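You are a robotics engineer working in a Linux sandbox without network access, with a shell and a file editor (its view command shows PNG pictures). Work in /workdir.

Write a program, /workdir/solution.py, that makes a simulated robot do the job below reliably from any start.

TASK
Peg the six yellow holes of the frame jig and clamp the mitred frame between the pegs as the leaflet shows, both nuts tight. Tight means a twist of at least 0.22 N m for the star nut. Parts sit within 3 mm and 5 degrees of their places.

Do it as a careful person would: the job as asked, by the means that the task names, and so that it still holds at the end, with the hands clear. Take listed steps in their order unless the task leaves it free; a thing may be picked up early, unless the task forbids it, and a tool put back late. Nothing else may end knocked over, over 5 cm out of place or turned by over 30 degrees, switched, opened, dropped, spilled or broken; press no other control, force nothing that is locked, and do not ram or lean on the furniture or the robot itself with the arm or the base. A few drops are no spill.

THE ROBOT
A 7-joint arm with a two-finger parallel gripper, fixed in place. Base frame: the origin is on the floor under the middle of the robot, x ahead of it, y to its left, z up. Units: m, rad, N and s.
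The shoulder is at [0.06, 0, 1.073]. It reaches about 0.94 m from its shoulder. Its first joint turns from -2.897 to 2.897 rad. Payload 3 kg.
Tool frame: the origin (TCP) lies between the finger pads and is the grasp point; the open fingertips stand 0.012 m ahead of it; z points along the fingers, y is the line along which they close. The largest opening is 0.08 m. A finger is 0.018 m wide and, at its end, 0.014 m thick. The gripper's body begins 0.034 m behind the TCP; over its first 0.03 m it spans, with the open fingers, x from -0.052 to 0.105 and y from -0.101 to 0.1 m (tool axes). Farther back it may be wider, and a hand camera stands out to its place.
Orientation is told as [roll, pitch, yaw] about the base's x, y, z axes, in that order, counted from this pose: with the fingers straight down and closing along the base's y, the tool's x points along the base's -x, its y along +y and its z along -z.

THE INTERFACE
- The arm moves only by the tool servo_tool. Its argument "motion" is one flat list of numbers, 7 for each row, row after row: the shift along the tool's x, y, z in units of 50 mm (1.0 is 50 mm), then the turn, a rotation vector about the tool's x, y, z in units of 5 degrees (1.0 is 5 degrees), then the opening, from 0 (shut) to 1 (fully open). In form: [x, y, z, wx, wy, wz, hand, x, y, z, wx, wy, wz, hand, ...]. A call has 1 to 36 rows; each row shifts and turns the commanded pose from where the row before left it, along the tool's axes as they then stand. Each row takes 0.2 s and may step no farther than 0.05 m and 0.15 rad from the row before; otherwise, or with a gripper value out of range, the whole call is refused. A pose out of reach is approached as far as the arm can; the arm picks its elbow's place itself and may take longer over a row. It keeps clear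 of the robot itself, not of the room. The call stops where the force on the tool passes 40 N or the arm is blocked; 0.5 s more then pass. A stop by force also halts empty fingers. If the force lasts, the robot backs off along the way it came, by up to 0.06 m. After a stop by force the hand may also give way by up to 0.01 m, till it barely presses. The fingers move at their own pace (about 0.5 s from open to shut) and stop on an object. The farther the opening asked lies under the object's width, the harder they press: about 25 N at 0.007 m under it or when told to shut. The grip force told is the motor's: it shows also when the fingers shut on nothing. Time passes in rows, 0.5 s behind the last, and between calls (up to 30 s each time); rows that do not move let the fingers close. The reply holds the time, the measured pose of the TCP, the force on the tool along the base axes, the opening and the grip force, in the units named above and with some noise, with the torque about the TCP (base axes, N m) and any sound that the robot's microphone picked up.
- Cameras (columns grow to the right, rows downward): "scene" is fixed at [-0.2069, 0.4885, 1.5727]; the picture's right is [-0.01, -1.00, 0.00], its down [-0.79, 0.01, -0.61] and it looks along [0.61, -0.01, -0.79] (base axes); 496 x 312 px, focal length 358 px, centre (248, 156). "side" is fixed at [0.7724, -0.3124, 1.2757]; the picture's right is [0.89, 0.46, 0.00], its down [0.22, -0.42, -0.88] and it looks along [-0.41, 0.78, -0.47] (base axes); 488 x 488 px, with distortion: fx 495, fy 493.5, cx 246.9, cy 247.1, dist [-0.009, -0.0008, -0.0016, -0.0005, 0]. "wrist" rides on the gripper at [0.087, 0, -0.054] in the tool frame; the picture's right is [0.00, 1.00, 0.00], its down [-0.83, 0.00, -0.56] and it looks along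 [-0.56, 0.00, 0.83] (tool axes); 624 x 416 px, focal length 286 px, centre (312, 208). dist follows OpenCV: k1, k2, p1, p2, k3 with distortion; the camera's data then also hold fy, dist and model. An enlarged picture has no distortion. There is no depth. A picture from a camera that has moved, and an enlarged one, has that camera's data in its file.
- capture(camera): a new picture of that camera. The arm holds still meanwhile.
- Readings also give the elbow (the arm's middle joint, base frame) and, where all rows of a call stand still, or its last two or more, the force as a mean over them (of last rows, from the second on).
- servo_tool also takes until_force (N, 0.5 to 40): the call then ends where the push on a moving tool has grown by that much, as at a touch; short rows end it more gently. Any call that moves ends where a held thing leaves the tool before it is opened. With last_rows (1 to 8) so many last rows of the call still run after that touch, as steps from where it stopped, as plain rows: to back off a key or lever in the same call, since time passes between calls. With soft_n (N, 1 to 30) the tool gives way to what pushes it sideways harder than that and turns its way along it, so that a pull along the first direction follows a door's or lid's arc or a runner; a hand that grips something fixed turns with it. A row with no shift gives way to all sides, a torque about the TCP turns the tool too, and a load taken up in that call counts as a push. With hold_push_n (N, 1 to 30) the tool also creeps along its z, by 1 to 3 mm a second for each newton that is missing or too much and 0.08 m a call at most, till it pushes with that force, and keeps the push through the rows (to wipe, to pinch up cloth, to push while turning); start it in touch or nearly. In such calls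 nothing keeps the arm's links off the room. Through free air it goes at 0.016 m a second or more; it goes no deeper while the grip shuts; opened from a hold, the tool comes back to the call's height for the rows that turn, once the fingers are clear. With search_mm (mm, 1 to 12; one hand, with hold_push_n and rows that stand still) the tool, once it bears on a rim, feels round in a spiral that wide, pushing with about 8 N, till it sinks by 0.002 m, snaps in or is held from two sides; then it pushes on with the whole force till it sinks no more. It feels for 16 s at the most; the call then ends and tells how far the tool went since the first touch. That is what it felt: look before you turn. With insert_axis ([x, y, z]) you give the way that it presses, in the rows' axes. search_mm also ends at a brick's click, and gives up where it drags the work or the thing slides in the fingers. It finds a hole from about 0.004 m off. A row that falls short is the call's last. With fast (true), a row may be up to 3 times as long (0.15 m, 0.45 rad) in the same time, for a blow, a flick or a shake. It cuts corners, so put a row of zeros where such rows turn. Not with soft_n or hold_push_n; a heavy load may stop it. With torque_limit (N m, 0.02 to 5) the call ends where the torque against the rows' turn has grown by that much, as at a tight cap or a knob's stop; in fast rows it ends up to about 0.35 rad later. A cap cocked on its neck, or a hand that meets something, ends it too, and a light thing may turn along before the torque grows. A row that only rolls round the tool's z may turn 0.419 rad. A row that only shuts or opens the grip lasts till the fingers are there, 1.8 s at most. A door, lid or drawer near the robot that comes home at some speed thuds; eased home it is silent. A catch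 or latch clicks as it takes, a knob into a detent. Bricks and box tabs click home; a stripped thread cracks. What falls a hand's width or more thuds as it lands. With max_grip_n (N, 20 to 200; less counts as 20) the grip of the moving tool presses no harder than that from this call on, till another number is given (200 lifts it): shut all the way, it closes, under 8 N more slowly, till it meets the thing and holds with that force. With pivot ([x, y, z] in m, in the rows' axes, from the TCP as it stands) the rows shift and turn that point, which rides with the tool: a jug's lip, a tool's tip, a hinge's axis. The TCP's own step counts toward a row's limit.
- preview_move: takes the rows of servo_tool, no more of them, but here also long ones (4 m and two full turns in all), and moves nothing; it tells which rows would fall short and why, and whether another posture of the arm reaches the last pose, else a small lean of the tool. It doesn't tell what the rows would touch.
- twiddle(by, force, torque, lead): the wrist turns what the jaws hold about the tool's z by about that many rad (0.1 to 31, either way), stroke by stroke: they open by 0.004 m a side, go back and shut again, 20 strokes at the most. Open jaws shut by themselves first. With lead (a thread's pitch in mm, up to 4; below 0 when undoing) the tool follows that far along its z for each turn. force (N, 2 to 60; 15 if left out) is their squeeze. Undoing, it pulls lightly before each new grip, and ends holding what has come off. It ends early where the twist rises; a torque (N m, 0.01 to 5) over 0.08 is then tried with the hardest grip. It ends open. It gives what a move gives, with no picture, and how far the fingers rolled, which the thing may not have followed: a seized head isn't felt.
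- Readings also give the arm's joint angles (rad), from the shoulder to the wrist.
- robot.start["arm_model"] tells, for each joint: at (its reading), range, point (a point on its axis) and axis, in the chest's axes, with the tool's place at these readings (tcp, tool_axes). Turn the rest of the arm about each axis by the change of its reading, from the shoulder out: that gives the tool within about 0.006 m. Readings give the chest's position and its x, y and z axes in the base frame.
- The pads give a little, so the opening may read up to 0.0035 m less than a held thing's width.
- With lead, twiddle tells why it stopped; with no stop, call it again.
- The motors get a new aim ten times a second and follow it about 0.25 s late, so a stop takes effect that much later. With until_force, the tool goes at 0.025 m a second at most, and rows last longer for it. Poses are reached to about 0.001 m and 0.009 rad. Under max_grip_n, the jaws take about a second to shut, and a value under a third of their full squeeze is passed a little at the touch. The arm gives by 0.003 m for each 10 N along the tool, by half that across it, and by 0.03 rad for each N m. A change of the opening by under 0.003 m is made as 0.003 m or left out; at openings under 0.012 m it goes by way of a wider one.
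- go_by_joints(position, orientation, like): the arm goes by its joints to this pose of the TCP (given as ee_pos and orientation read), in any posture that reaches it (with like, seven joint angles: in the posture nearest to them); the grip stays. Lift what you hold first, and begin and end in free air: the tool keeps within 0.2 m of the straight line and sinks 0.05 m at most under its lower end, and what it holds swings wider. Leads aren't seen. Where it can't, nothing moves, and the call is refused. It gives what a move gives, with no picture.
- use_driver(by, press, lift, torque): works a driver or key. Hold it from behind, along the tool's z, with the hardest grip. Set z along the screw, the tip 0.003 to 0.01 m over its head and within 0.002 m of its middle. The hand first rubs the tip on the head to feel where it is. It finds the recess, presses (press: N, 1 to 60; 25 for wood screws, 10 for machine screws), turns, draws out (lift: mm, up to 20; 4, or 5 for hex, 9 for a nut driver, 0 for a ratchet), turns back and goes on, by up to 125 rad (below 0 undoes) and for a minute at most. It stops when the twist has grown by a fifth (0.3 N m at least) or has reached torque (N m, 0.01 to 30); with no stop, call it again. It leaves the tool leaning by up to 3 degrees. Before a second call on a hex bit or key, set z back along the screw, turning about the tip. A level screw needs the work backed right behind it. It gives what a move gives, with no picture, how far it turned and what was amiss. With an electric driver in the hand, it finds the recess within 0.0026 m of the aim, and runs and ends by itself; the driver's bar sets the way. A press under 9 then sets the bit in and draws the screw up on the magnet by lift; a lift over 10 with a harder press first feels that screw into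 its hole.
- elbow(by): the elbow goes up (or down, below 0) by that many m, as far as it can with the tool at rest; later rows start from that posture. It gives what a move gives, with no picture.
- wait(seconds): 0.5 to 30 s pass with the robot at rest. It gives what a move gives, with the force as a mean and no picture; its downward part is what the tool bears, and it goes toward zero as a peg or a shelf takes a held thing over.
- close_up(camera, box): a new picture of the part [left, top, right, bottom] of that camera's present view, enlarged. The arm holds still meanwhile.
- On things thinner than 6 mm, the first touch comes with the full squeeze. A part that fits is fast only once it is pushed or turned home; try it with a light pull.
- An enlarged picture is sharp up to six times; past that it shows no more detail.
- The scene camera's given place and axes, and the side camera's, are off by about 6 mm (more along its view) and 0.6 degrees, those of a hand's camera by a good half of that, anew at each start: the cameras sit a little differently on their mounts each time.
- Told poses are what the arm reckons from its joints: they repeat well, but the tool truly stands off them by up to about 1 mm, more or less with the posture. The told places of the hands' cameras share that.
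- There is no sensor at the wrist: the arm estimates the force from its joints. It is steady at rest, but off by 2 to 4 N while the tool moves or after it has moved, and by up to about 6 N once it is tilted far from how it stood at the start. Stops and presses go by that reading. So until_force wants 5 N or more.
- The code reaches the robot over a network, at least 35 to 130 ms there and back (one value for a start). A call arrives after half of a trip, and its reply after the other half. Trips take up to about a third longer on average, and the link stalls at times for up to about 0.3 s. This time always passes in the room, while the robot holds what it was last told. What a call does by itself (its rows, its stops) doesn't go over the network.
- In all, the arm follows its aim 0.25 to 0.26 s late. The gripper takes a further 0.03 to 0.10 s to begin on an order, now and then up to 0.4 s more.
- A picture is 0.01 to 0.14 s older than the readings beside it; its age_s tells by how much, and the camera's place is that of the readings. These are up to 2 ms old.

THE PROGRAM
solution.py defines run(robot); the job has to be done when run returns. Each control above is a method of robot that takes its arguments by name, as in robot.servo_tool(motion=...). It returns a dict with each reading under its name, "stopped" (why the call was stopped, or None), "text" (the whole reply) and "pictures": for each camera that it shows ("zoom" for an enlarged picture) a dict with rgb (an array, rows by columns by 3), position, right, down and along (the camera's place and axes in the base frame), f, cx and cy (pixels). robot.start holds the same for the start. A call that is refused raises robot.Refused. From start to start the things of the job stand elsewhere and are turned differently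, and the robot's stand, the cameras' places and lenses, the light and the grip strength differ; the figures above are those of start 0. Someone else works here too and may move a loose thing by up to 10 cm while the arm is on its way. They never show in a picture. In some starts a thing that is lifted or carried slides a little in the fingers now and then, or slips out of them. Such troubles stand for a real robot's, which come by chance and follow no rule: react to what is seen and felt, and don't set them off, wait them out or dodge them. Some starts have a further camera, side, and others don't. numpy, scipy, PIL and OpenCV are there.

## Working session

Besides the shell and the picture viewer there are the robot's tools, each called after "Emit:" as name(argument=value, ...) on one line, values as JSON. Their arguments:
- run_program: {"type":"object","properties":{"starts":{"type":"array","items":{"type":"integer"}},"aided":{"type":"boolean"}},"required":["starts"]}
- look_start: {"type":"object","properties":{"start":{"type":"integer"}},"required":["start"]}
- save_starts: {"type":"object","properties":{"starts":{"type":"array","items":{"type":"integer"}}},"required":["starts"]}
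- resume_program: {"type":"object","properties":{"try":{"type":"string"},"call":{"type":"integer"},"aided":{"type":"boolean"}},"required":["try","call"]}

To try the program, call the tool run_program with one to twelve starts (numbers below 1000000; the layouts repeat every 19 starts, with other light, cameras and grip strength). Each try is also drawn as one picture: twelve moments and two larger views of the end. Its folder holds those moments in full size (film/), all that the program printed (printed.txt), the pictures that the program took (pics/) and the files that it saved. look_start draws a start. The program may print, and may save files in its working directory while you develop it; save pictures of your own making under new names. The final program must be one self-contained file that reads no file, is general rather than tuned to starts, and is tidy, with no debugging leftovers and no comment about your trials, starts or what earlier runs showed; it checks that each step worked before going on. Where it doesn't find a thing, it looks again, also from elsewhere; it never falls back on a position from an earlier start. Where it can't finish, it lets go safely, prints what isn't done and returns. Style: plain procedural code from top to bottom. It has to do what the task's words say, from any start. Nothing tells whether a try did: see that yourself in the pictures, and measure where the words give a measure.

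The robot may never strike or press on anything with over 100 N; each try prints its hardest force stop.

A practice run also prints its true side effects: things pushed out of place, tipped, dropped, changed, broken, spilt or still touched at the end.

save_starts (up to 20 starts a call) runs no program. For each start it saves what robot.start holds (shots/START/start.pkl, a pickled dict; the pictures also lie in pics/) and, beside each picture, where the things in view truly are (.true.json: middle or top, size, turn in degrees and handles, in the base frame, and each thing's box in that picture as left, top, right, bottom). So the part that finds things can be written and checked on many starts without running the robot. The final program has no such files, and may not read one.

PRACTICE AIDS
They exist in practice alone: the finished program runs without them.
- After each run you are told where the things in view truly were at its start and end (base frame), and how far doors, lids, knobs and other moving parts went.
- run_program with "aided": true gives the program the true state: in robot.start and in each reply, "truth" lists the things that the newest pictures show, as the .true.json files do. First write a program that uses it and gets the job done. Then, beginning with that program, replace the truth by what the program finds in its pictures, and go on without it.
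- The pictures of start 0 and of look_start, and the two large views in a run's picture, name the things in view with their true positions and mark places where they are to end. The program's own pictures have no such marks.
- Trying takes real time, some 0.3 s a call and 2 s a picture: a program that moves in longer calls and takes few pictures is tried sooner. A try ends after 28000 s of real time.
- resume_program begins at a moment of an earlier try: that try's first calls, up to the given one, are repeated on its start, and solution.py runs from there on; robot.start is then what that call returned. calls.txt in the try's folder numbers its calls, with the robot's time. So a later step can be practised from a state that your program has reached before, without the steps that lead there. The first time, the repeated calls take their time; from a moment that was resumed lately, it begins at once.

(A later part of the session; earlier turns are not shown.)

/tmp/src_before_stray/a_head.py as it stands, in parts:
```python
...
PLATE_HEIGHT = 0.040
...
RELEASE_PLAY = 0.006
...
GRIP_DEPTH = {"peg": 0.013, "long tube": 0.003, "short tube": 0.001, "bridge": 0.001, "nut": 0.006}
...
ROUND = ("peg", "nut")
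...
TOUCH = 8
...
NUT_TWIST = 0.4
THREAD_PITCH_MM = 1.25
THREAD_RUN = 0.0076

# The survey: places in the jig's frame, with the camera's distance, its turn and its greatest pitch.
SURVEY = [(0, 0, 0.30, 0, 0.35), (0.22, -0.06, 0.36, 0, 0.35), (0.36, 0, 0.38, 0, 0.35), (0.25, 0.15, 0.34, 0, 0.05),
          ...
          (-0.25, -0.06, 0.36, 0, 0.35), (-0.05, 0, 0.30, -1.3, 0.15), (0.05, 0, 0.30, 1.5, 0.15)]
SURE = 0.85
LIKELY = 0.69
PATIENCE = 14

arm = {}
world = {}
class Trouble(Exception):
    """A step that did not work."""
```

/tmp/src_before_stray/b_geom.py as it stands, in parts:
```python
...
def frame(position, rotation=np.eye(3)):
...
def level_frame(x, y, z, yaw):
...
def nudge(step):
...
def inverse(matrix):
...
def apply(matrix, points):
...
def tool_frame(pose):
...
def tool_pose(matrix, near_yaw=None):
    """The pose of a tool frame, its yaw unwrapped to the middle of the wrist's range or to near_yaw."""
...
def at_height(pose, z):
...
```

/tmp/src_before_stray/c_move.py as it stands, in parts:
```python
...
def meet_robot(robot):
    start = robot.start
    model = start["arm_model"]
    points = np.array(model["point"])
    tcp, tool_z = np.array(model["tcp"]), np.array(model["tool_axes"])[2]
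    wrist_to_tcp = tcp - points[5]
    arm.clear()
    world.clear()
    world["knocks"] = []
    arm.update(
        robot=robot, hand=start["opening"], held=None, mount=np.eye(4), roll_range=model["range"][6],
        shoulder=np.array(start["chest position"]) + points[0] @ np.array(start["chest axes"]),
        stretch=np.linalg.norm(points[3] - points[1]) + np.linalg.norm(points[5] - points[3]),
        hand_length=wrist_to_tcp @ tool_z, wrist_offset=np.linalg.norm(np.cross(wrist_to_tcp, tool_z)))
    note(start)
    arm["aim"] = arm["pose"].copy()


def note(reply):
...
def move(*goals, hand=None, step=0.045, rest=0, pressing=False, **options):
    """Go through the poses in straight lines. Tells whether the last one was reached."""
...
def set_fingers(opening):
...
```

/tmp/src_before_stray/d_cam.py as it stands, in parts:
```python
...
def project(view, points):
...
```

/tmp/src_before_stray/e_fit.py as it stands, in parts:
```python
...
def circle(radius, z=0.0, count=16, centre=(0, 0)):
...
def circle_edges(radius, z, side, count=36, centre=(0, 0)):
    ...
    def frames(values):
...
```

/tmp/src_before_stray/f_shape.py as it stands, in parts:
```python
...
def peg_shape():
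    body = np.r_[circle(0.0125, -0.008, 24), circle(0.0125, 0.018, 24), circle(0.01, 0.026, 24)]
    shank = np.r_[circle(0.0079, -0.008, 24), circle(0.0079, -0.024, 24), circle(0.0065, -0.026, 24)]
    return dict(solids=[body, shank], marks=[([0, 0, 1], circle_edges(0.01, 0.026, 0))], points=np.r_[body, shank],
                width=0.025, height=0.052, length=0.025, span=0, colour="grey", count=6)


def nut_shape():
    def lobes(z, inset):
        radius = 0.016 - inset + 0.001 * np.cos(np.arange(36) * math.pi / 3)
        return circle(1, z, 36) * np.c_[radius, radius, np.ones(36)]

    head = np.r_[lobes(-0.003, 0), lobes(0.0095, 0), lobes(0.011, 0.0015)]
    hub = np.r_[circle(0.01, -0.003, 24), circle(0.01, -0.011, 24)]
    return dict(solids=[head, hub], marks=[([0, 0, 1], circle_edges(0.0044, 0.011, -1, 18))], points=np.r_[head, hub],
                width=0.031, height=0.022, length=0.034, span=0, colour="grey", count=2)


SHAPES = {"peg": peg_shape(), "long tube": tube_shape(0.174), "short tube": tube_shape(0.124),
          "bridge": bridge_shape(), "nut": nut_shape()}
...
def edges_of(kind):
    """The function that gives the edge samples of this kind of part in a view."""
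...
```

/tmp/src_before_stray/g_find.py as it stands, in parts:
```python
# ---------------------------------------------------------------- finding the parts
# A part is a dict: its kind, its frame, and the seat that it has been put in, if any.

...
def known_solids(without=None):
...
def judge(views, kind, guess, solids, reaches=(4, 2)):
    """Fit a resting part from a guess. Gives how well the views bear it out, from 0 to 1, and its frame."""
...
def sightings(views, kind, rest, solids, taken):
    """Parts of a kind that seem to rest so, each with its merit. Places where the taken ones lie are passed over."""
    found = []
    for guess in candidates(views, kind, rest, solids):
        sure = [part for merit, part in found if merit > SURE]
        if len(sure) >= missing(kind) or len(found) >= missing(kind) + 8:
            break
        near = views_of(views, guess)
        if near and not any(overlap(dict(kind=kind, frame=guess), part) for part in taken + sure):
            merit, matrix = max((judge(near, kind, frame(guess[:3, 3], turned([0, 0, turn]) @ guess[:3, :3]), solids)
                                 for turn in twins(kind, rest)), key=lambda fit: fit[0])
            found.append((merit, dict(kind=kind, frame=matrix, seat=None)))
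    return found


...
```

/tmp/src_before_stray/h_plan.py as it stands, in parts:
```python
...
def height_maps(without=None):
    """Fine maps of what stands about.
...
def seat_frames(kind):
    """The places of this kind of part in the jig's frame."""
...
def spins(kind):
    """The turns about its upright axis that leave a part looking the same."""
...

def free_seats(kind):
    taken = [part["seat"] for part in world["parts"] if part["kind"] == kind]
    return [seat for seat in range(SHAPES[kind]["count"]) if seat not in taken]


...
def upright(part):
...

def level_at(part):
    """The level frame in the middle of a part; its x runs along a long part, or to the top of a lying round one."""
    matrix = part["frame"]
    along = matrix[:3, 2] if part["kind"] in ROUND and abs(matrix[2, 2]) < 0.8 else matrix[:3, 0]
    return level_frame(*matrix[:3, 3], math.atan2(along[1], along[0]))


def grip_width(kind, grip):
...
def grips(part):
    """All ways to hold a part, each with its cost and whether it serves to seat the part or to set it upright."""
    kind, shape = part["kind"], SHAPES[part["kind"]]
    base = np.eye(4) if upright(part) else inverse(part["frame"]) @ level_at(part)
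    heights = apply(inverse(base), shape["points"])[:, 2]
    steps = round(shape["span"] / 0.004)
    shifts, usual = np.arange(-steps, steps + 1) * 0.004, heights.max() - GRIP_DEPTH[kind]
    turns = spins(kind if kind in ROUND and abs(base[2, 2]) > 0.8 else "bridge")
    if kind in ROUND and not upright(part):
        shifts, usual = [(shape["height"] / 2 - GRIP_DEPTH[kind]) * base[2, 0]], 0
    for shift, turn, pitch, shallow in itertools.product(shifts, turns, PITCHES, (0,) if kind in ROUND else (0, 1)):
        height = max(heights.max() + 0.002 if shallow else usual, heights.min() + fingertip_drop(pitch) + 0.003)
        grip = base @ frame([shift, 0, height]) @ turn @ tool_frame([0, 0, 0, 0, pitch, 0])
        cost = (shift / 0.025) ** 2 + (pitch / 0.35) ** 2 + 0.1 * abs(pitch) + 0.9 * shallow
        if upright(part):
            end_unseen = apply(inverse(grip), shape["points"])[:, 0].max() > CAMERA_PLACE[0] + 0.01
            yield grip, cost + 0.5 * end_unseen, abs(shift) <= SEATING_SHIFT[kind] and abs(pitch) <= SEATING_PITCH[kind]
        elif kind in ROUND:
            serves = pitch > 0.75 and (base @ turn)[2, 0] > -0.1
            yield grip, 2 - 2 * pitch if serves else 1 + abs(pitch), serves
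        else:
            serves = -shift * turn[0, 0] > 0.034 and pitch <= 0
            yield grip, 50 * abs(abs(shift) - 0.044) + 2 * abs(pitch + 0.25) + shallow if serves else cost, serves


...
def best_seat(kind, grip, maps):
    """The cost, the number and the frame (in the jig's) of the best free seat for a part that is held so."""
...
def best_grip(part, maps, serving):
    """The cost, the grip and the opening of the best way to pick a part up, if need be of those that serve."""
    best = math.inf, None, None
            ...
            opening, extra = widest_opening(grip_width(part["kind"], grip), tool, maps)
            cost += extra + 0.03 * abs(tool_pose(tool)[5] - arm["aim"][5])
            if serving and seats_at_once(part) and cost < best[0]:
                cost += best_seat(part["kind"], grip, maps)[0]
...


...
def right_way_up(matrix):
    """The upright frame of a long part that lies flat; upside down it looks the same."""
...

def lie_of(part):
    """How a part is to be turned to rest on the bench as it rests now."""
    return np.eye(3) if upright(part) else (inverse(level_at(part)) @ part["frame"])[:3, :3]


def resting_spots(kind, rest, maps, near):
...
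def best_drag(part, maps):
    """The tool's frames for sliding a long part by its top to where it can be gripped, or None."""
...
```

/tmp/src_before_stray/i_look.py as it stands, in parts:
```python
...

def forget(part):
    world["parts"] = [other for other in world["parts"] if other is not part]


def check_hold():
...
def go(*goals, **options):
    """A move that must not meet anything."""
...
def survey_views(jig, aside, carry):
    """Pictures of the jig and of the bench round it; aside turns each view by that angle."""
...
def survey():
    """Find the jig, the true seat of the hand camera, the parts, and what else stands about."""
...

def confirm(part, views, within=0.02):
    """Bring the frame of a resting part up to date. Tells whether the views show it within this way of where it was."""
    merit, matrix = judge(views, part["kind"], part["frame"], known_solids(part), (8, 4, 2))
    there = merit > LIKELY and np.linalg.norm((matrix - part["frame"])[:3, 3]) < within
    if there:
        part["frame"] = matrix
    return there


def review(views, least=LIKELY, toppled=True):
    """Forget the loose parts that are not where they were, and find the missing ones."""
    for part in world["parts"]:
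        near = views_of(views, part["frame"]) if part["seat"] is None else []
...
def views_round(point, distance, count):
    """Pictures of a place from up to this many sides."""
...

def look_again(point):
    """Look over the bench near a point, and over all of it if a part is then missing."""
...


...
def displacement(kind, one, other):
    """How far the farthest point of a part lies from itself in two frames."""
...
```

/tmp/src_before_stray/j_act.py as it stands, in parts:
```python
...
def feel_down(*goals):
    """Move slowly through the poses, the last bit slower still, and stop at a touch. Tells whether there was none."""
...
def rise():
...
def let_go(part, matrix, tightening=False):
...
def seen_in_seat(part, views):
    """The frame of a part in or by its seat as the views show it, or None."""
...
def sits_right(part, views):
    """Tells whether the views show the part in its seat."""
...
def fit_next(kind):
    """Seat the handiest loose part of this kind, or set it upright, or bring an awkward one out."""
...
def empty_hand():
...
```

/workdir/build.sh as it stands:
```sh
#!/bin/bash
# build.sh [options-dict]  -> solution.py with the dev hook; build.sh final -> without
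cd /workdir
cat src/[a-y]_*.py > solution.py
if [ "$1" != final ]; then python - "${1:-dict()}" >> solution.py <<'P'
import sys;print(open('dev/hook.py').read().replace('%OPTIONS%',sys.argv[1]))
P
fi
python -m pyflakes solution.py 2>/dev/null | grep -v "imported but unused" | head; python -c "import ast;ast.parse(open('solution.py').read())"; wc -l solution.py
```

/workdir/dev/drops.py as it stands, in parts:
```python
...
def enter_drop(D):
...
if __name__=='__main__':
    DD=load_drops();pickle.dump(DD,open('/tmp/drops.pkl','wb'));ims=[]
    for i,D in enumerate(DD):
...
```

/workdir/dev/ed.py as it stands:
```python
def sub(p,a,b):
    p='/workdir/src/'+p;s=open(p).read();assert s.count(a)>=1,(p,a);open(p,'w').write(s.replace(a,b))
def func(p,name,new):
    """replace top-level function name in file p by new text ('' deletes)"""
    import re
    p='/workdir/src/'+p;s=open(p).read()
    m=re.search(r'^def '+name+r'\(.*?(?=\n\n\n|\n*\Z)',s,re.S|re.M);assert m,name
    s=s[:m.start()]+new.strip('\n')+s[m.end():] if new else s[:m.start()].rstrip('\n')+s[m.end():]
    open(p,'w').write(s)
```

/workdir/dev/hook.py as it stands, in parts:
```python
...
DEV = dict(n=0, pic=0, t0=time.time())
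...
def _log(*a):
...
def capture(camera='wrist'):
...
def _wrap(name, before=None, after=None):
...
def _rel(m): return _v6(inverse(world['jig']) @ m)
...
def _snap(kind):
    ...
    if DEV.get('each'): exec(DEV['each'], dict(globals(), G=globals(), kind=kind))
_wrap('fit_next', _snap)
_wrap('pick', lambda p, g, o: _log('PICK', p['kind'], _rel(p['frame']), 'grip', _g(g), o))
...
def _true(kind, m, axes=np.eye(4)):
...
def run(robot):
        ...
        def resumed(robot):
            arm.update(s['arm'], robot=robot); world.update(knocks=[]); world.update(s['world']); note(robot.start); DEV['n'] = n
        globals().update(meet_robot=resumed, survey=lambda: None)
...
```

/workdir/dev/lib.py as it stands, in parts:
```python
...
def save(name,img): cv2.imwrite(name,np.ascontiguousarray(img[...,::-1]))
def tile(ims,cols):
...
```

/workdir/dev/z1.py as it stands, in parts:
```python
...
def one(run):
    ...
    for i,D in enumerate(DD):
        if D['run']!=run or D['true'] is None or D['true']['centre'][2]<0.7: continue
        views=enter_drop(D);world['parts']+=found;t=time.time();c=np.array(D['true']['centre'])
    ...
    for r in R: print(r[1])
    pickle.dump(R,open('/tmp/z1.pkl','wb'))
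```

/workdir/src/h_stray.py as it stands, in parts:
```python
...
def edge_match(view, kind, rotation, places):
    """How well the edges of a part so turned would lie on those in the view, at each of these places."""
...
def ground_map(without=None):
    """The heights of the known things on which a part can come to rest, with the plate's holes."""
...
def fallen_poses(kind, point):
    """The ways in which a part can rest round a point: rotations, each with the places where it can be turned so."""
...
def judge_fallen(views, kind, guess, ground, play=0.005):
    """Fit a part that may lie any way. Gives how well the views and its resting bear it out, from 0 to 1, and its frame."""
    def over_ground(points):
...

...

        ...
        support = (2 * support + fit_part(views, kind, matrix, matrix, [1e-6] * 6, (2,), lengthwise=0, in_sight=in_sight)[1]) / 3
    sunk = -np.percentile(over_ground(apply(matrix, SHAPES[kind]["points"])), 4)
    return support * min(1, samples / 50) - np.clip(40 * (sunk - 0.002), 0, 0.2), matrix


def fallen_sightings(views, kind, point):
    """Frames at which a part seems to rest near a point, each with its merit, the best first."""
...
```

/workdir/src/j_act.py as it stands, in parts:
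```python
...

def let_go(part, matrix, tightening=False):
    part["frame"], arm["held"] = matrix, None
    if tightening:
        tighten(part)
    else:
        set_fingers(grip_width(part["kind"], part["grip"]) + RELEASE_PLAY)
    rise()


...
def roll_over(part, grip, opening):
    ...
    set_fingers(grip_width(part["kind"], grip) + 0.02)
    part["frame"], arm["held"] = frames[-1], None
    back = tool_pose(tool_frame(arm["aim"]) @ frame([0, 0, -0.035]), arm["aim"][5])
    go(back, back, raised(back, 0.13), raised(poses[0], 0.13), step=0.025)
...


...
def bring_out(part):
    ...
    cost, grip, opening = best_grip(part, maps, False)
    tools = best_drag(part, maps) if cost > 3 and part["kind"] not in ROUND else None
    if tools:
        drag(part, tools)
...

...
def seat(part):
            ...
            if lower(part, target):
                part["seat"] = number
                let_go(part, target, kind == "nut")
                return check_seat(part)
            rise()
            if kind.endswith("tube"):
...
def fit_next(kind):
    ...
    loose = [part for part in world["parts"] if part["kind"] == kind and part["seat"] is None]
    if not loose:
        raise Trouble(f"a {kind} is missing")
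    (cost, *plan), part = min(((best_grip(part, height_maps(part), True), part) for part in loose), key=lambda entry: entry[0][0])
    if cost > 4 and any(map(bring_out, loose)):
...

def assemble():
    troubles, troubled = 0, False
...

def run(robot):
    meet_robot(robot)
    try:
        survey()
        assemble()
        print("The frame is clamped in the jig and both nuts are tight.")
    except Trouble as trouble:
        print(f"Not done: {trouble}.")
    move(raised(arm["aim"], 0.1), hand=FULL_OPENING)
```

View /tmp/a.png

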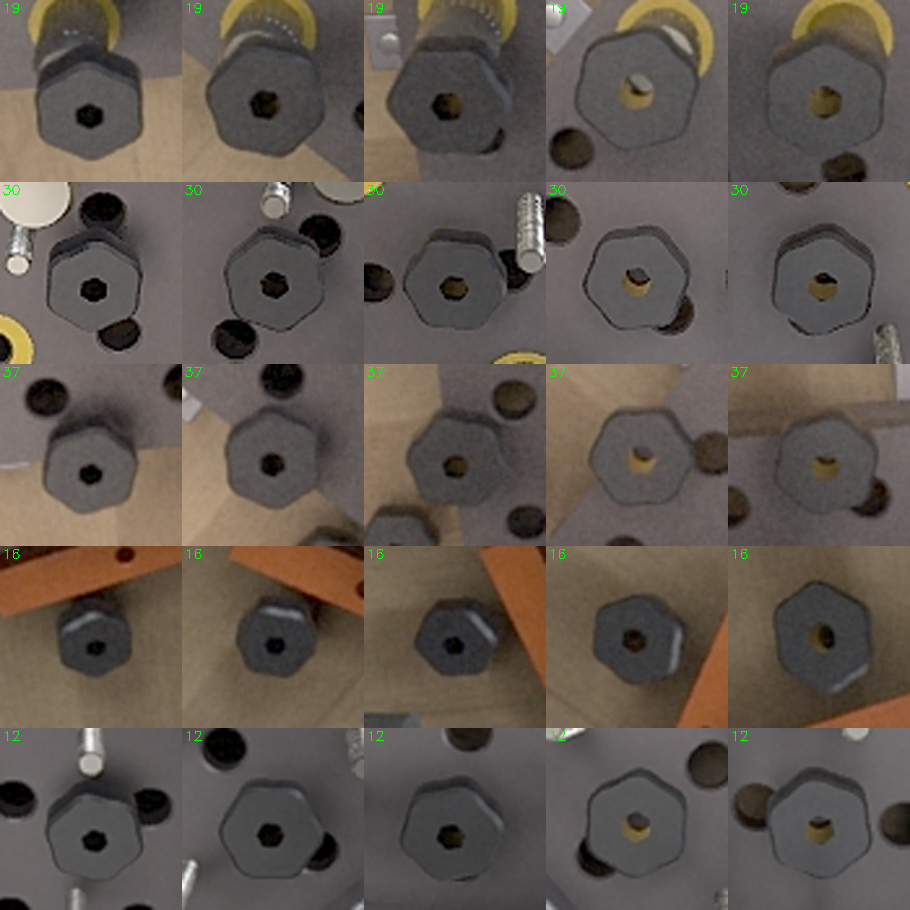

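```bash
cd /workdir && python - <<'E'
exec(open('dev/ed.py').read())
sub('f_shape.py','''    return dict(solids=[head, hub], marks=[([0, 0, 1], circle_edges(0.0044, 0.011, -1, 18))], points=np.r_[head, hub],
''','''    marks = [([0, 0, 1], circle_edges(0.0044, 0.011, -1, 18)), ([0, 0, -1], circle_edges(0.01, -0.011, 0))]
    return dict(solids=[head, hub], marks=marks, points=np.r_[head, hub],
''')
sub('f_shape.py','''    return dict(solids=[body, shank], marks=[([0, 0, 1], circle_edges(0.01, 0.026, 0))], points=np.r_[body, shank],
''','''    marks = [([0, 0, 1], circle_edges(0.01, 0.026, 0)), ([0, 0, -1], circle_edges(0.0065, -0.026, 0, 24))]
    return dict(solids=[body, shank], marks=marks, points=np.r_[body, shank],
''')
sub('h_stray.py','''    sunk = -np.percentile(over_ground(apply(matrix, SHAPES[kind]["points"])), 4)
    return support * min(1, samples / 50) - np.clip(40 * (sunk - 0.002), 0, 0.2), matrix
''','''    afloat = over_ground(apply(matrix, SHAPES[kind]["points"])).min()
    return support * min(1, samples / 50) - np.clip(40 * (afloat - 0.002), 0, 0.15), matrix
''')
E
cd dev && sed -i "s/if D\['run'\]!=run or/if D['kind'] not in os.environ.get('K',D['kind']) or D['run']!=run or/" z1.py && K="peg nut" python z1.py
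```

```text
 0 peg        OK  d1.3 tilt 90/90 good 0.58 c0.63 #1 bad 0.52 c0.46 7s
 1 peg        OK  d0.1 tilt 1/0 good 0.87 c0.71 #1 bad 0.50 c0.44 6s
 7 nut        BAD d82.9 tilt 177/90 good 0.51 c0.51 #2 bad 0.54 c0.49 6s
12 nut        OK  d2.8 tilt 7/0 good 0.69 c0.62 #1 6s
13 nut        OK  d1.4 tilt 90/90 good 0.90 c0.73 #1 bad 0.61 c0.54 6s
16 nut        BAD d80.9 tilt 2/45 good 0.71 c0.55 #19 bad 0.81 c0.66 6s
19 nut        OK  d2.1 tilt 1/0 good 0.85 c0.73 #1 6s
22 peg        OK  d1.8 tilt 0/0 good 0.88 c0.77 #1 bad 0.45 c0.37 7s
23 peg        OK  d1.7 tilt 0/0 good 0.92 c0.71 #1 bad 0.52 c0.43 6s
26 nut        OK  d0.5 tilt 22/23 good 0.95 c0.82 #1 6s
28 peg        OK  d0.8 tilt 0/0 good 0.90 c0.78 #1 bad 0.48 c0.46 7s
29 peg        OK  d0.8 tilt 0/0 good 0.91 c0.83 #1 bad 0.51 c0.46 7s
30 nut        OK  d0.4 tilt 1/0 good 0.92 c0.79 #1 6s
31 peg        OK  d0.9 tilt 0/0 good 0.89 c0.66 #1 bad 0.50 c0.46 6s
37 nut        OK  d1.7 tilt 1/0 good 0.80 c0.75 #1 6s
```

```bash
cd /workdir/dev && sed -n 20,40p lib.py && cat > z2.py <<'E'
from drops import *
DD=pickle.load(open('/tmp/drops.pkl','rb'));R={r[0]:r for r in pickle.load(open('/tmp/z1.pkl','rb'))};ims=[]
for i in (7,13,0):
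    D=DD[i];views=enter_drop(D);c=np.array(D['true']['centre']);M=R[i][3];k=D['kind']
    print(i,(apply(inverse(world['jig']),D['true']['centre'])*1000).round(),D['true']['tilt'],'fit',(apply(inverse(world['jig']),M[:3,3])*1000).round(), judge_fallen(views,k,M,ground_map())[0])
    for v in views[:5]:
        u=project(v,c);x,y=int(np.clip(u[0],40,584)),int(np.clip(u[1],40,376))
        im=cv2.resize((255*(v['rgb']/255)**0.6).astype(np.uint8)[y-40:y+40,x-40:x+40],None,fx=3,fy=3,interpolation=cv2.INTER_CUBIC);cv2.putText(im,str(i),(2,12),0,.45,(0,255,0))
        for p in (project(v,apply(M,edges_of(k)(v,M)[:,:3]))-[x-40,y-40]+0.5)*3: cv2.circle(im,(int(p[0]),int(p[1])),1,(0,255,0),-1)
        ims.append(im)
save('/tmp/a.png',tile(ims,5))
E
python z2.py
```

```text
def overlay(view,items,zoom=3,crop=None,gamma=0.7):
    im=cv2.resize((255*(view['rgb']/255)**gamma).astype(np.uint8),None,fx=zoom,fy=zoom,interpolation=cv2.INTER_CUBIC)
    for kind,m in items:
        e=jig_edges() if kind=='jig' else edges_of(kind)(view,m)
        for u,v in (project(view,apply(m,e[:,:3]))+0.5)*zoom-0.5:
            if abs(u)<1e4 and abs(v)<1e4: cv2.circle(im,(int(round(u)),int(round(v))),1 if zoom>3 else 0,(0,255,0),-1)
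    if crop:
        x,y,h=crop;x=int(np.clip(x,h,624-h));y=int(np.clip(y,h,416-h));im=im[(y-h)*zoom:(y+h)*zoom,(x-h)*zoom:(x+h)*zoom]
    return im
def setup(i):
    d=load_survey(i);J,M=calibrate(d['views'],d['jig']);arm['mount']=M
    for v in d['views']: v['camera']=v['told']@M
    world.update(jig=J,parts=[],knocks=[]);learn_wood(d['views']);return d['views']
PERIOD={'peg':1e-6,'nut':math.pi/3,'bridge':math.pi}
def compare(kind,m,TP):
    t=min((x for k,x in TP if k==kind),key=lambda x:np.linalg.norm(x[:3,3]-m[:3,3]))
    return np.r_[(m[:3,3]-t[:3,3])*1000,np.degrees(wrap(heading(m)-heading(t),PERIOD.get(kind,2*math.pi)))]
def describe(g):
    if g is None: return 'NONE'
    c,G,o=g;p=Rotation.from_matrix(G[:3,:3]@FINGERS_DOWN).as_euler('xyz');return f'c{c:.1f} s{G[0,3]*1000:.0f} p{p[1]:.2f} o{o*1000:.0f}'
def map_image():
7 [-19.   3.  17.] 90 fit [-19.   4.  15.] 0.34394188756336463
13 [ 17. 238. -24.] 90 fit [ 18. 238. -23.] 0.8967816078826842
0 [-83. -25.  13.] 90 fit [-83. -24.  12.] 0.6245027656376569
```

View /tmp/a.png

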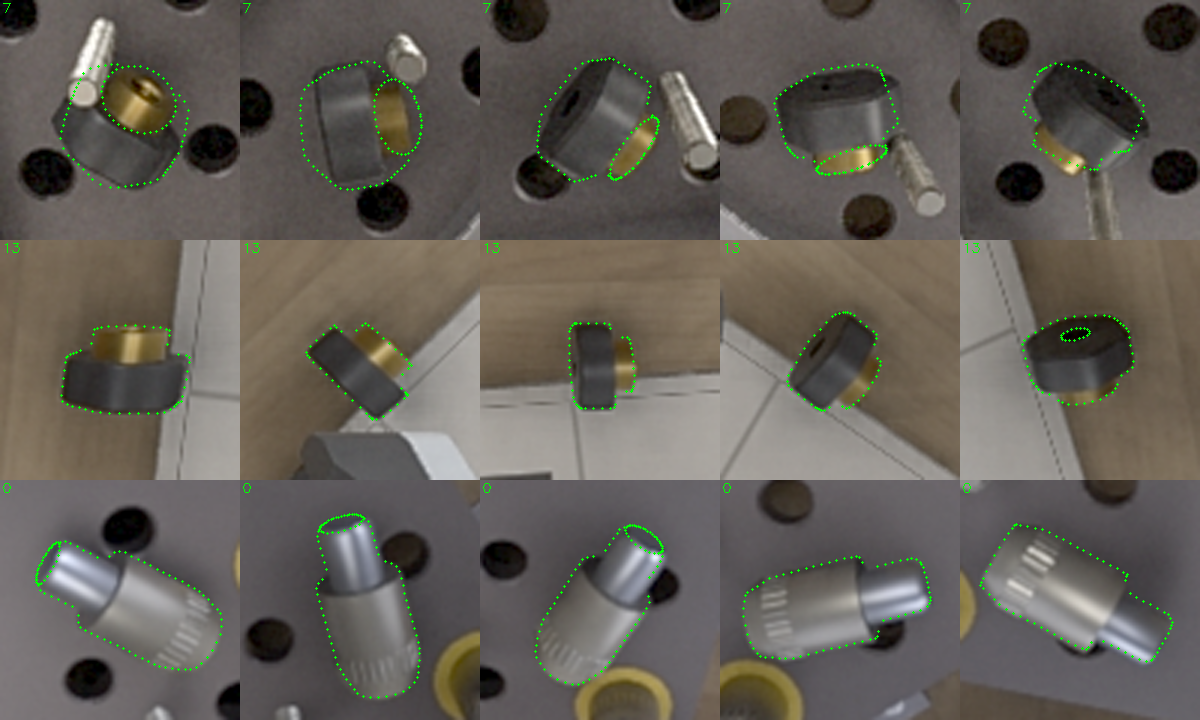

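```bash
cd /workdir && python - <<'E'
exec(open('dev/ed.py').read())
func('h_stray.py','fallen_sightings','''
def fallen_sighting(views, kind, point):
    """The merit and the frame of the likeliest way in which a missing part of this kind rests near a point."""
    guesses, tried, ground, found = [], [], ground_map(), []
    for rotation, places in fallen_poses(kind, point):
        scores = np.zeros(len(places))
        for view, keep in zip(views, (1500, 300, 60, 20, 8)):
            scores = scores + edge_match(view, kind, rotation, places)
            best = np.argsort(-scores)[:keep]
            scores, places = scores[best], places[best]
        guesses += [(score, frame(place, rotation)) for score, place in zip(scores[:8], places)]
    for _, guess in sorted(guesses, key=lambda entry: -entry[0]):
        if len(tried) < 25 and all(displacement(kind, guess, other) > 0.008 for other in tried):
            tried.append(guess)
    seats = [world["jig"] @ seat_frames(kind)[seat] for seat in free_seats(kind)]
    if kind == "bridge":
        seats = [seat @ level_frame(0, 0, 0, turn) for seat in seats for turn in np.arange(-0.6, 0.61, 0.1)]
    for guess in tried + [frame([0, 0, THREAD_RUN * (kind == "nut")]) @ seat for seat in seats]:
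        merit, matrix = judge_fallen(views, kind, guess, ground)
        in_vain = sum(np.linalg.norm(knock[:2] - matrix[:2, 3]) < 0.02 for knock in world["knocks"])
        found.append((merit - 0.04 * in_vain, matrix if kind in ROUND else right_way_up(matrix)))
    return max(found, key=lambda entry: entry[0])
''')
sub('h_stray.py','''    afloat = over_ground(apply(matrix, SHAPES[kind]["points"])).min()
''','''    afloat = over_ground(apply(matrix, SHAPES[kind]["points"])).min()
''')
sub('g_find.py','''# A part is a dict: its kind, its frame, and the seat that it has been put in, if any.''',
'''# A part is a dict: its kind, its frame, the seat that it has been put in, if any, and whether it has
# gone astray, so that it may rest on other things and in any way.''')
sub('g_find.py','dict(kind=kind, frame=matrix, seat=None)','dict(kind=kind, frame=matrix, seat=None, astray=False)')
# plan
func('h_plan.py','level_at','''
def footing(part):
    """The frame, in the part's own, from which it is gripped.

    Its z is that of the face that looks up; for a fallen round part it is level, with its x towards the part's top.
    """
    matrix = part["frame"]
    if part["kind"] not in ROUND:
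        quarters = round(math.atan2(matrix[2, 1], matrix[2, 2]) / (math.pi / 2))
        return nudge([0, 0, 0, -quarters * math.pi / 2, 0, 0])
    if upright(part):
        return np.eye(4)
    along = matrix[:3, 2 if matrix[2, 2] > -0.95 else 0]
    return inverse(matrix) @ level_frame(*matrix[:3, 3], math.atan2(along[1], along[0]))
''')
sub('h_plan.py','''    base = np.eye(4) if upright(part) else inverse(part["frame"]) @ level_at(part)
''','''    base = footing(part)
''')
sub('h_plan.py','''    turns = spins(kind if kind in ROUND and abs(base[2, 2]) > 0.8 else "bridge")
    if kind in ROUND and not upright(part):
        shifts, usual = [(shape["height"] / 2 - GRIP_DEPTH[kind]) * base[2, 0]], 0
''','''    turns = spins(kind if kind in ROUND and abs(base[2, 2]) > 0.95 else "bridge")
    if kind in ROUND and not upright(part):
        along = (shape["height"] / 2 - GRIP_DEPTH[kind]) * base[2, :3]
        shifts, usual = [along[0]], max(along[2], heights.max() - 0.026)
''')
func('h_plan.py','lie_of','''
def lie_of(part):
    """How a part is to be turned to rest on the bench with the same side up as now."""
    return footing(part)[:3, :3].T
''')
sub('h_plan.py','''            cost += extra + 0.03 * abs(tool_pose(tool)[5] - arm["aim"][5])
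''','''            roll, _, yaw = tool_pose(tool)[3:]
            cost += extra + 3 * roll ** 2 + 0.03 * abs(yaw - arm["aim"][5])
''')
# look
func('i_look.py','confirm','''
def confirm(part, views, within=0.02):
    """Bring the frame of a resting part up to date. Tells whether the views show it within this way of where it was."""
    if part["astray"]:
        merit, matrix = judge_fallen(views, part["kind"], part["frame"], ground_map(part), 0.0005 * len(views) ** 2)
    else:
        merit, matrix = judge(views, part["kind"], part["frame"], known_solids(part), (8, 4, 2))
    there = merit > (FAINT if part["astray"] else LIKELY) and np.linalg.norm((matrix - part["frame"])[:3, 3]) < within
    if there:
        part["frame"] = matrix
    return there
''')
func('i_look.py','look_again','''
def fallen_near(point):
    """Look at a place from all sides for the missing parts. Gives the likeliest sighting of each kind, with its merit."""
    kinds = list(filter(missing, SHAPES))
    views = views_round(np.r_[point[:2], world["jig"][2, 3] - 0.01], 0.27, 5) if kinds else []
    return [(*fallen_sighting(views, kind, point[:3]), kind) for kind in kinds if len(views) > 1]


def adopt(sighted, least):
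    """Add to the known parts the best sighting of each missing kind, if it has this merit."""
    for kind in filter(missing, SHAPES):
        merit, matrix, _ = max((entry for entry in sighted if entry[2] == kind), key=lambda entry: entry[0], default=(0, None, kind))
        if merit > least:
            world["parts"].append(dict(kind=kind, frame=matrix, seat=None, astray=True))


def look_again(point):
    """Look over the bench near a point. While a part is missing, look on top of things too, and farther and farther."""
    review(views_round(np.r_[point[:2], world["jig"][2, 3] - 0.03], 0.3, 3))
    sighted = fallen_near(point)
    adopt(sighted, CLEAR)
    for aside in (0, -0.3):
        if any(map(missing, SHAPES)):
            review(survey_views(world["jig"], aside, travel))
    for x in (0, -0.2, 0.2):
        sighted += fallen_near(apply(world["jig"], [x, 0, 0]))
        adopt(sighted, CLEAR)
    adopt(sighted, FAINT + 0.05)
''')
sub('a_head.py','''SURE = 0.85
LIKELY = 0.69
PATIENCE = 14
''','''
# Merits of a sighting: of a part on the bench, and of one that may lie anywhere.
SURE = 0.85
LIKELY = 0.69
CLEAR = 0.74
FAINT = 0.42

# So many steps may pass without another part being seated.
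PATIENCE = 14
''')
sub('a_head.py','''THREAD_RUN = 0.0076
''','''THREAD_RUN = 0.0076
LEAST_ROLL = 22
''')
# act
sub('j_act.py','''            forget(part)
            raise Trouble(f"the {part['kind']} is not where it was")''','''            forget(part)
            if part["astray"]:
                world["knocks"].append(tool_pose(part["frame"] @ offset))
            raise Trouble(f"the {part['kind']} is not where it was")''')
sub('j_act.py','''def let_go(part, matrix, tightening=False):
    part["frame"], arm["held"] = matrix, None
    if tightening:
        tighten(part)
    else:
        set_fingers(grip_width(part["kind"], part["grip"]) + RELEASE_PLAY)
    rise()
''','''def let_go(part, matrix, seat=None):
    part.update(frame=matrix, seat=seat, astray=False)
    arm["held"] = None
    set_fingers(max(arm["opening"], grip_width(part["kind"], part["grip"]) + RELEASE_PLAY))
    rise()
''')
sub('j_act.py','''    part["frame"], arm["held"] = frames[-1], None
''','''    part.update(frame=frames[-1], astray=False)
    arm["held"] = None
''')
sub('j_act.py','''    tools = best_drag(part, maps) if cost > 3 and part["kind"] not in ROUND else None
''','''    slides = part["kind"] not in ROUND and part["frame"][2, 3] < world["jig"][2, 3] - PLATE_HEIGHT + 0.014
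    tools = best_drag(part, maps) if cost > 3 and slides else None
''')
func('j_act.py','tighten','''
def twiddle(**options):
    """Turn a nut till the wrist has a reason to stop. Gives that reason and how far the fingers rolled."""
    rolled = 0
    for _ in range(6):
        reply = note(arm["robot"].twiddle(**options))
        rolled += abs(reply["fingers rolled"])
        if reply["stopped"]:
            break
    arm.update(aim=arm["pose"].copy(), hand=arm["opening"])
    return reply["stopped"] or "", rolled


def tighten(part):
    """Run the held nut down its stud till the wrist feels it tight. One that jams early or never grips is taken off again."""
    reason, rolled = twiddle(by=31, lead=THREAD_PITCH_MM, torque=NUT_TWIST)
    part["tight"] = "torque" in reason and rolled > LEAST_ROLL
    if not part["tight"]:
        twiddle(by=-31, lead=-THREAD_PITCH_MM, torque=2 * NUT_TWIST)
        if arm["opening"] < SHAPES["nut"]["length"] + 0.002:
            arm["hand"] = 0
            rise()
            raise Trouble("the nut did not take the thread")
''')
sub('j_act.py','''                part["seat"] = number
                let_go(part, target, kind == "nut")
                return check_seat(part)
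''','''                if kind == "nut":
                    tighten(part)
                let_go(part, target, number)
                if kind != "nut":
                    check_seat(part, views_round(target[:3, 3], 0.2, 1) if kind == "long tube" else [capture()])
                return
''')
func('j_act.py','check_seat','''
def check_seat(part, views):
    """Where the views do not show a part in its seat, look from more sides; if it is not there, it counts as loose again."""
    if sits_right(part, views):
        return
    views = views_round(part["frame"][:3, 3], 0.22, 3)
    if not sits_right(part, views):
        part.update(frame=seen_in_seat(part, views), seat=None, astray=True)
        if part["frame"] is None:
            forget(part)
        for other in seated("short tube") if part["kind"] == "long tube" else []:
            other.update(seat=None, astray=True)
        raise Trouble(f"the {part['kind']} is not in its place")


def check_frame():
    """Look that the tubes and bridges on which nothing lies yet are still in their seats."""
    clamped = [nut["seat"] for nut in seated("nut")]
    free = [bridge for bridge in seated("bridge") if bridge["seat"] not in clamped]
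    if not seated("bridge"):
        free = seated("long tube") + seated("short tube")
    views = views_round(world["jig"][:3, 3], 0.25, 3) if free else []
    for part in free:
        check_seat(part, views)
''')
sub('h_plan.py','''def free_seats(kind):
    taken = [part["seat"] for part in world["parts"] if part["kind"] == kind]
    return [seat for seat in range(SHAPES[kind]["count"]) if seat not in taken]
''','''def seated(kind):
    return [part for part in world["parts"] if part["kind"] == kind and part["seat"] is not None]


def free_seats(kind):
    return sorted(set(range(SHAPES[kind]["count"])) - {part["seat"] for part in seated(kind)})
''')
sub('j_act.py','''    if not loose:
        raise Trouble(f"a {kind} is missing")
''','''    loose = [part for part in loose if part["astray"]] or loose
    if not loose:
        raise Trouble(f"a {kind} is missing")
''')
func('j_act.py','assemble','''
def next_step():
    """Take a long part that has gone astray off the work, or check the work, or go on with the first kind that is not done."""
    kind = next(filter(free_seats, SHAPES))
    strays = [part for part in world["parts"] if part["astray"] and part["kind"] not in ROUND]
    if strays:
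        if not any(map(bring_out, sorted(strays, key=lambda part: -part["frame"][2, 3]))):
            raise Trouble(f"there is no way to take up a {strays[0]['kind']} that has gone astray")
    elif world["checked"] != kind:
        check_frame()
        world["checked"] = kind
    else:
        fit_next(kind)


def recover():
    """After a trouble: get clear, put down what is held, and see how things lie now."""
    place = arm["pose"].copy()
    if place[2] < world["jig"][2, 3] + 0.07:
        rise()
    empty_hand()
    look_again(place)
    world["checked"] = None


def assemble():
    """Take step after step till all parts are seated, or till too many steps have brought no headway."""
    fewest, idle, troubled = math.inf, 0, False
    while idle <= PATIENCE and any(map(free_seats, SHAPES)):
        try:
            if troubled:
                recover()
            troubled = False
            next_step()
        except (Trouble, arm["robot"].Refused) as trouble:
            print(f"Trying again: {trouble}.")
            troubled = True
        left = sum(len(free_seats(kind)) for kind in SHAPES)
        fewest, idle = min(fewest, left), 0 if left < fewest else idle + 1


def shortcomings():
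    """What is not as the job asks, by a last look from three sides and by what the wrist felt at the nuts."""
    views, faults = views_round(world["jig"][:3, 3], 0.25, 3), []
    for kind in SHAPES:
        count = sum(sits_right(part, views) for part in seated(kind))
        if count < SHAPES[kind]["count"]:
            faults.append(f"{count} of {SHAPES[kind]['count']} {kind}s are seen in place")
    return faults + ["a nut is not tight" for nut in seated("nut") if not nut["tight"]]
''')
func('j_act.py','run','''
def run(robot):
    meet_robot(robot)
    try:
        survey()
        assemble()
        empty_hand()
        faults = shortcomings()
    except (Trouble, robot.Refused) as trouble:
        faults = [str(trouble)]
    if arm["held"]:
        feel_down(at_height(arm["aim"], world["jig"][2, 3] - PLATE_HEIGHT))
        set_fingers(arm["opening"] + RELEASE_PLAY)
    move(at_height(arm["aim"], max(arm["aim"][2], arm["robot"].start["ee_pos"][2] - 0.08)))
    print(f"Not done: {'; '.join(faults)}." if faults else "The frame is clamped in the jig and both nuts are tight.")
''')
sub('c_move.py','''    world["knocks"] = []
''','''    world.update(knocks=[], checked=None)
''')
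# hook
sub('../dev/hook.py',"_wrap('fit_next', _snap)","_wrap('next_step', lambda: _snap(next(filter(free_seats, SHAPES))))\n_wrap('fallen_sighting', None, lambda r, c, t, v, k, p: _log('FALLEN', k, len(v), round(r[0], 2), _rel(r[1]), round(r[1][2, 2], 2), _true(k, r[1]), f'{t:.0f}s'))\n_wrap('judge_fallen', None, lambda r, c, t, *a: DEV.update(merit=round(r[0], 2)))\n_wrap('twiddle', None, lambda r, c, t, **k: _log('TWIDDLE', r, arm['opening']))\n_wrap('shortcomings', None, lambda r, c, t: _log('FAULTS', r))")
sub('../dev/hook.py',"world.update(knocks=[]); world.update(s['world'])","world.update(knocks=[], checked=None); world.update(s['world']); [p.setdefault('astray', False) for p in world['parts']]")
E
grep -n "level_at\|fallen_sightings" src/*.py; cat dev/do_over.py; ./build.sh "dict()"
```

```text
if kind in ('long tube','short tube','bridge') and kind not in DEV.setdefault('done',[]):
    DEV['done'].append(kind);up=G['upright'];G['upright']=lambda p:False
    try:
        o=[(best_grip(p,height_maps(p),True),p) for p in world['parts'] if p['kind']==kind and p['seat'] is None]
        (c,g,w),p=min(o,key=lambda e:e[0][0]);_log('KNOCK OVER',kind,c)
        if c<4: roll_over(p,g,w)
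    finally: G['upright']=up
1978 solution.py
```

```bash
cd /workdir && python - <<'E'
exec(open('dev/ed.py').read())
sub('j_act.py','''        feel_down(at_height(arm["aim"], world["jig"][2, 3] - PLATE_HEIGHT))
''','''        move(at_height(arm["aim"], world["jig"][2, 3] - PLATE_HEIGHT), step=0.005, until_force=TOUCH)
''')
E
cat > dev/do_slips.py <<'E'
_rng=np.random.default_rng(int(arm['robot'].start['pictures']['scene']['rgb'].sum())+DEV.get('seed',0))
_todo=list(_rng.choice(DEV.get('slots',['peg3','peg1','long tube2','long tube1','short tube2','short tube1','bridge2','bridge1','nut2','nut1']),DEV.get('slips',3),replace=False))
_log('SLIPS',[str(s) for s in _todo])
_seat=seat
def seat(p):
    k=p['kind'];slot=f'{k}{len(free_seats(k))}'
    if slot in _todo:
        _todo.remove(slot)
        goal=tool_pose(world['jig']@best_seat(k,p['grip'],height_maps())[2]@p['grip'])
        a=arm['aim'].copy();goal[2]=a[2]=max(goal[2]+0.05,0.78+0.09)
        d=np.linalg.norm((goal-a)[:2]);share=1-min(0.85,_rng.uniform(0.03,0.14)/d)
        go(a);go(a+(goal-a)*share)
        move(a+(goal-a)*(share+0.03/d),hand=0.07,rest=2);_log('DROPPED',k,_rel(tool_frame(arm['pose'])));set_fingers(0);check_hold()
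    _seat(p)
if _rng.random()<DEV.get('nutfail',0):
    _tw=twiddle
    def twiddle(**o):
        r=_tw(**o)
        if not DEV.get('failed'): DEV['failed']=1;_log('FAKED JAM');return r[0],3
        return r
E
./build.sh "dict(do=open('/workdir/dev/do_slips.py').read(),slips=3,nutfail=0.5)"
```

```text
1978 solution.py
```

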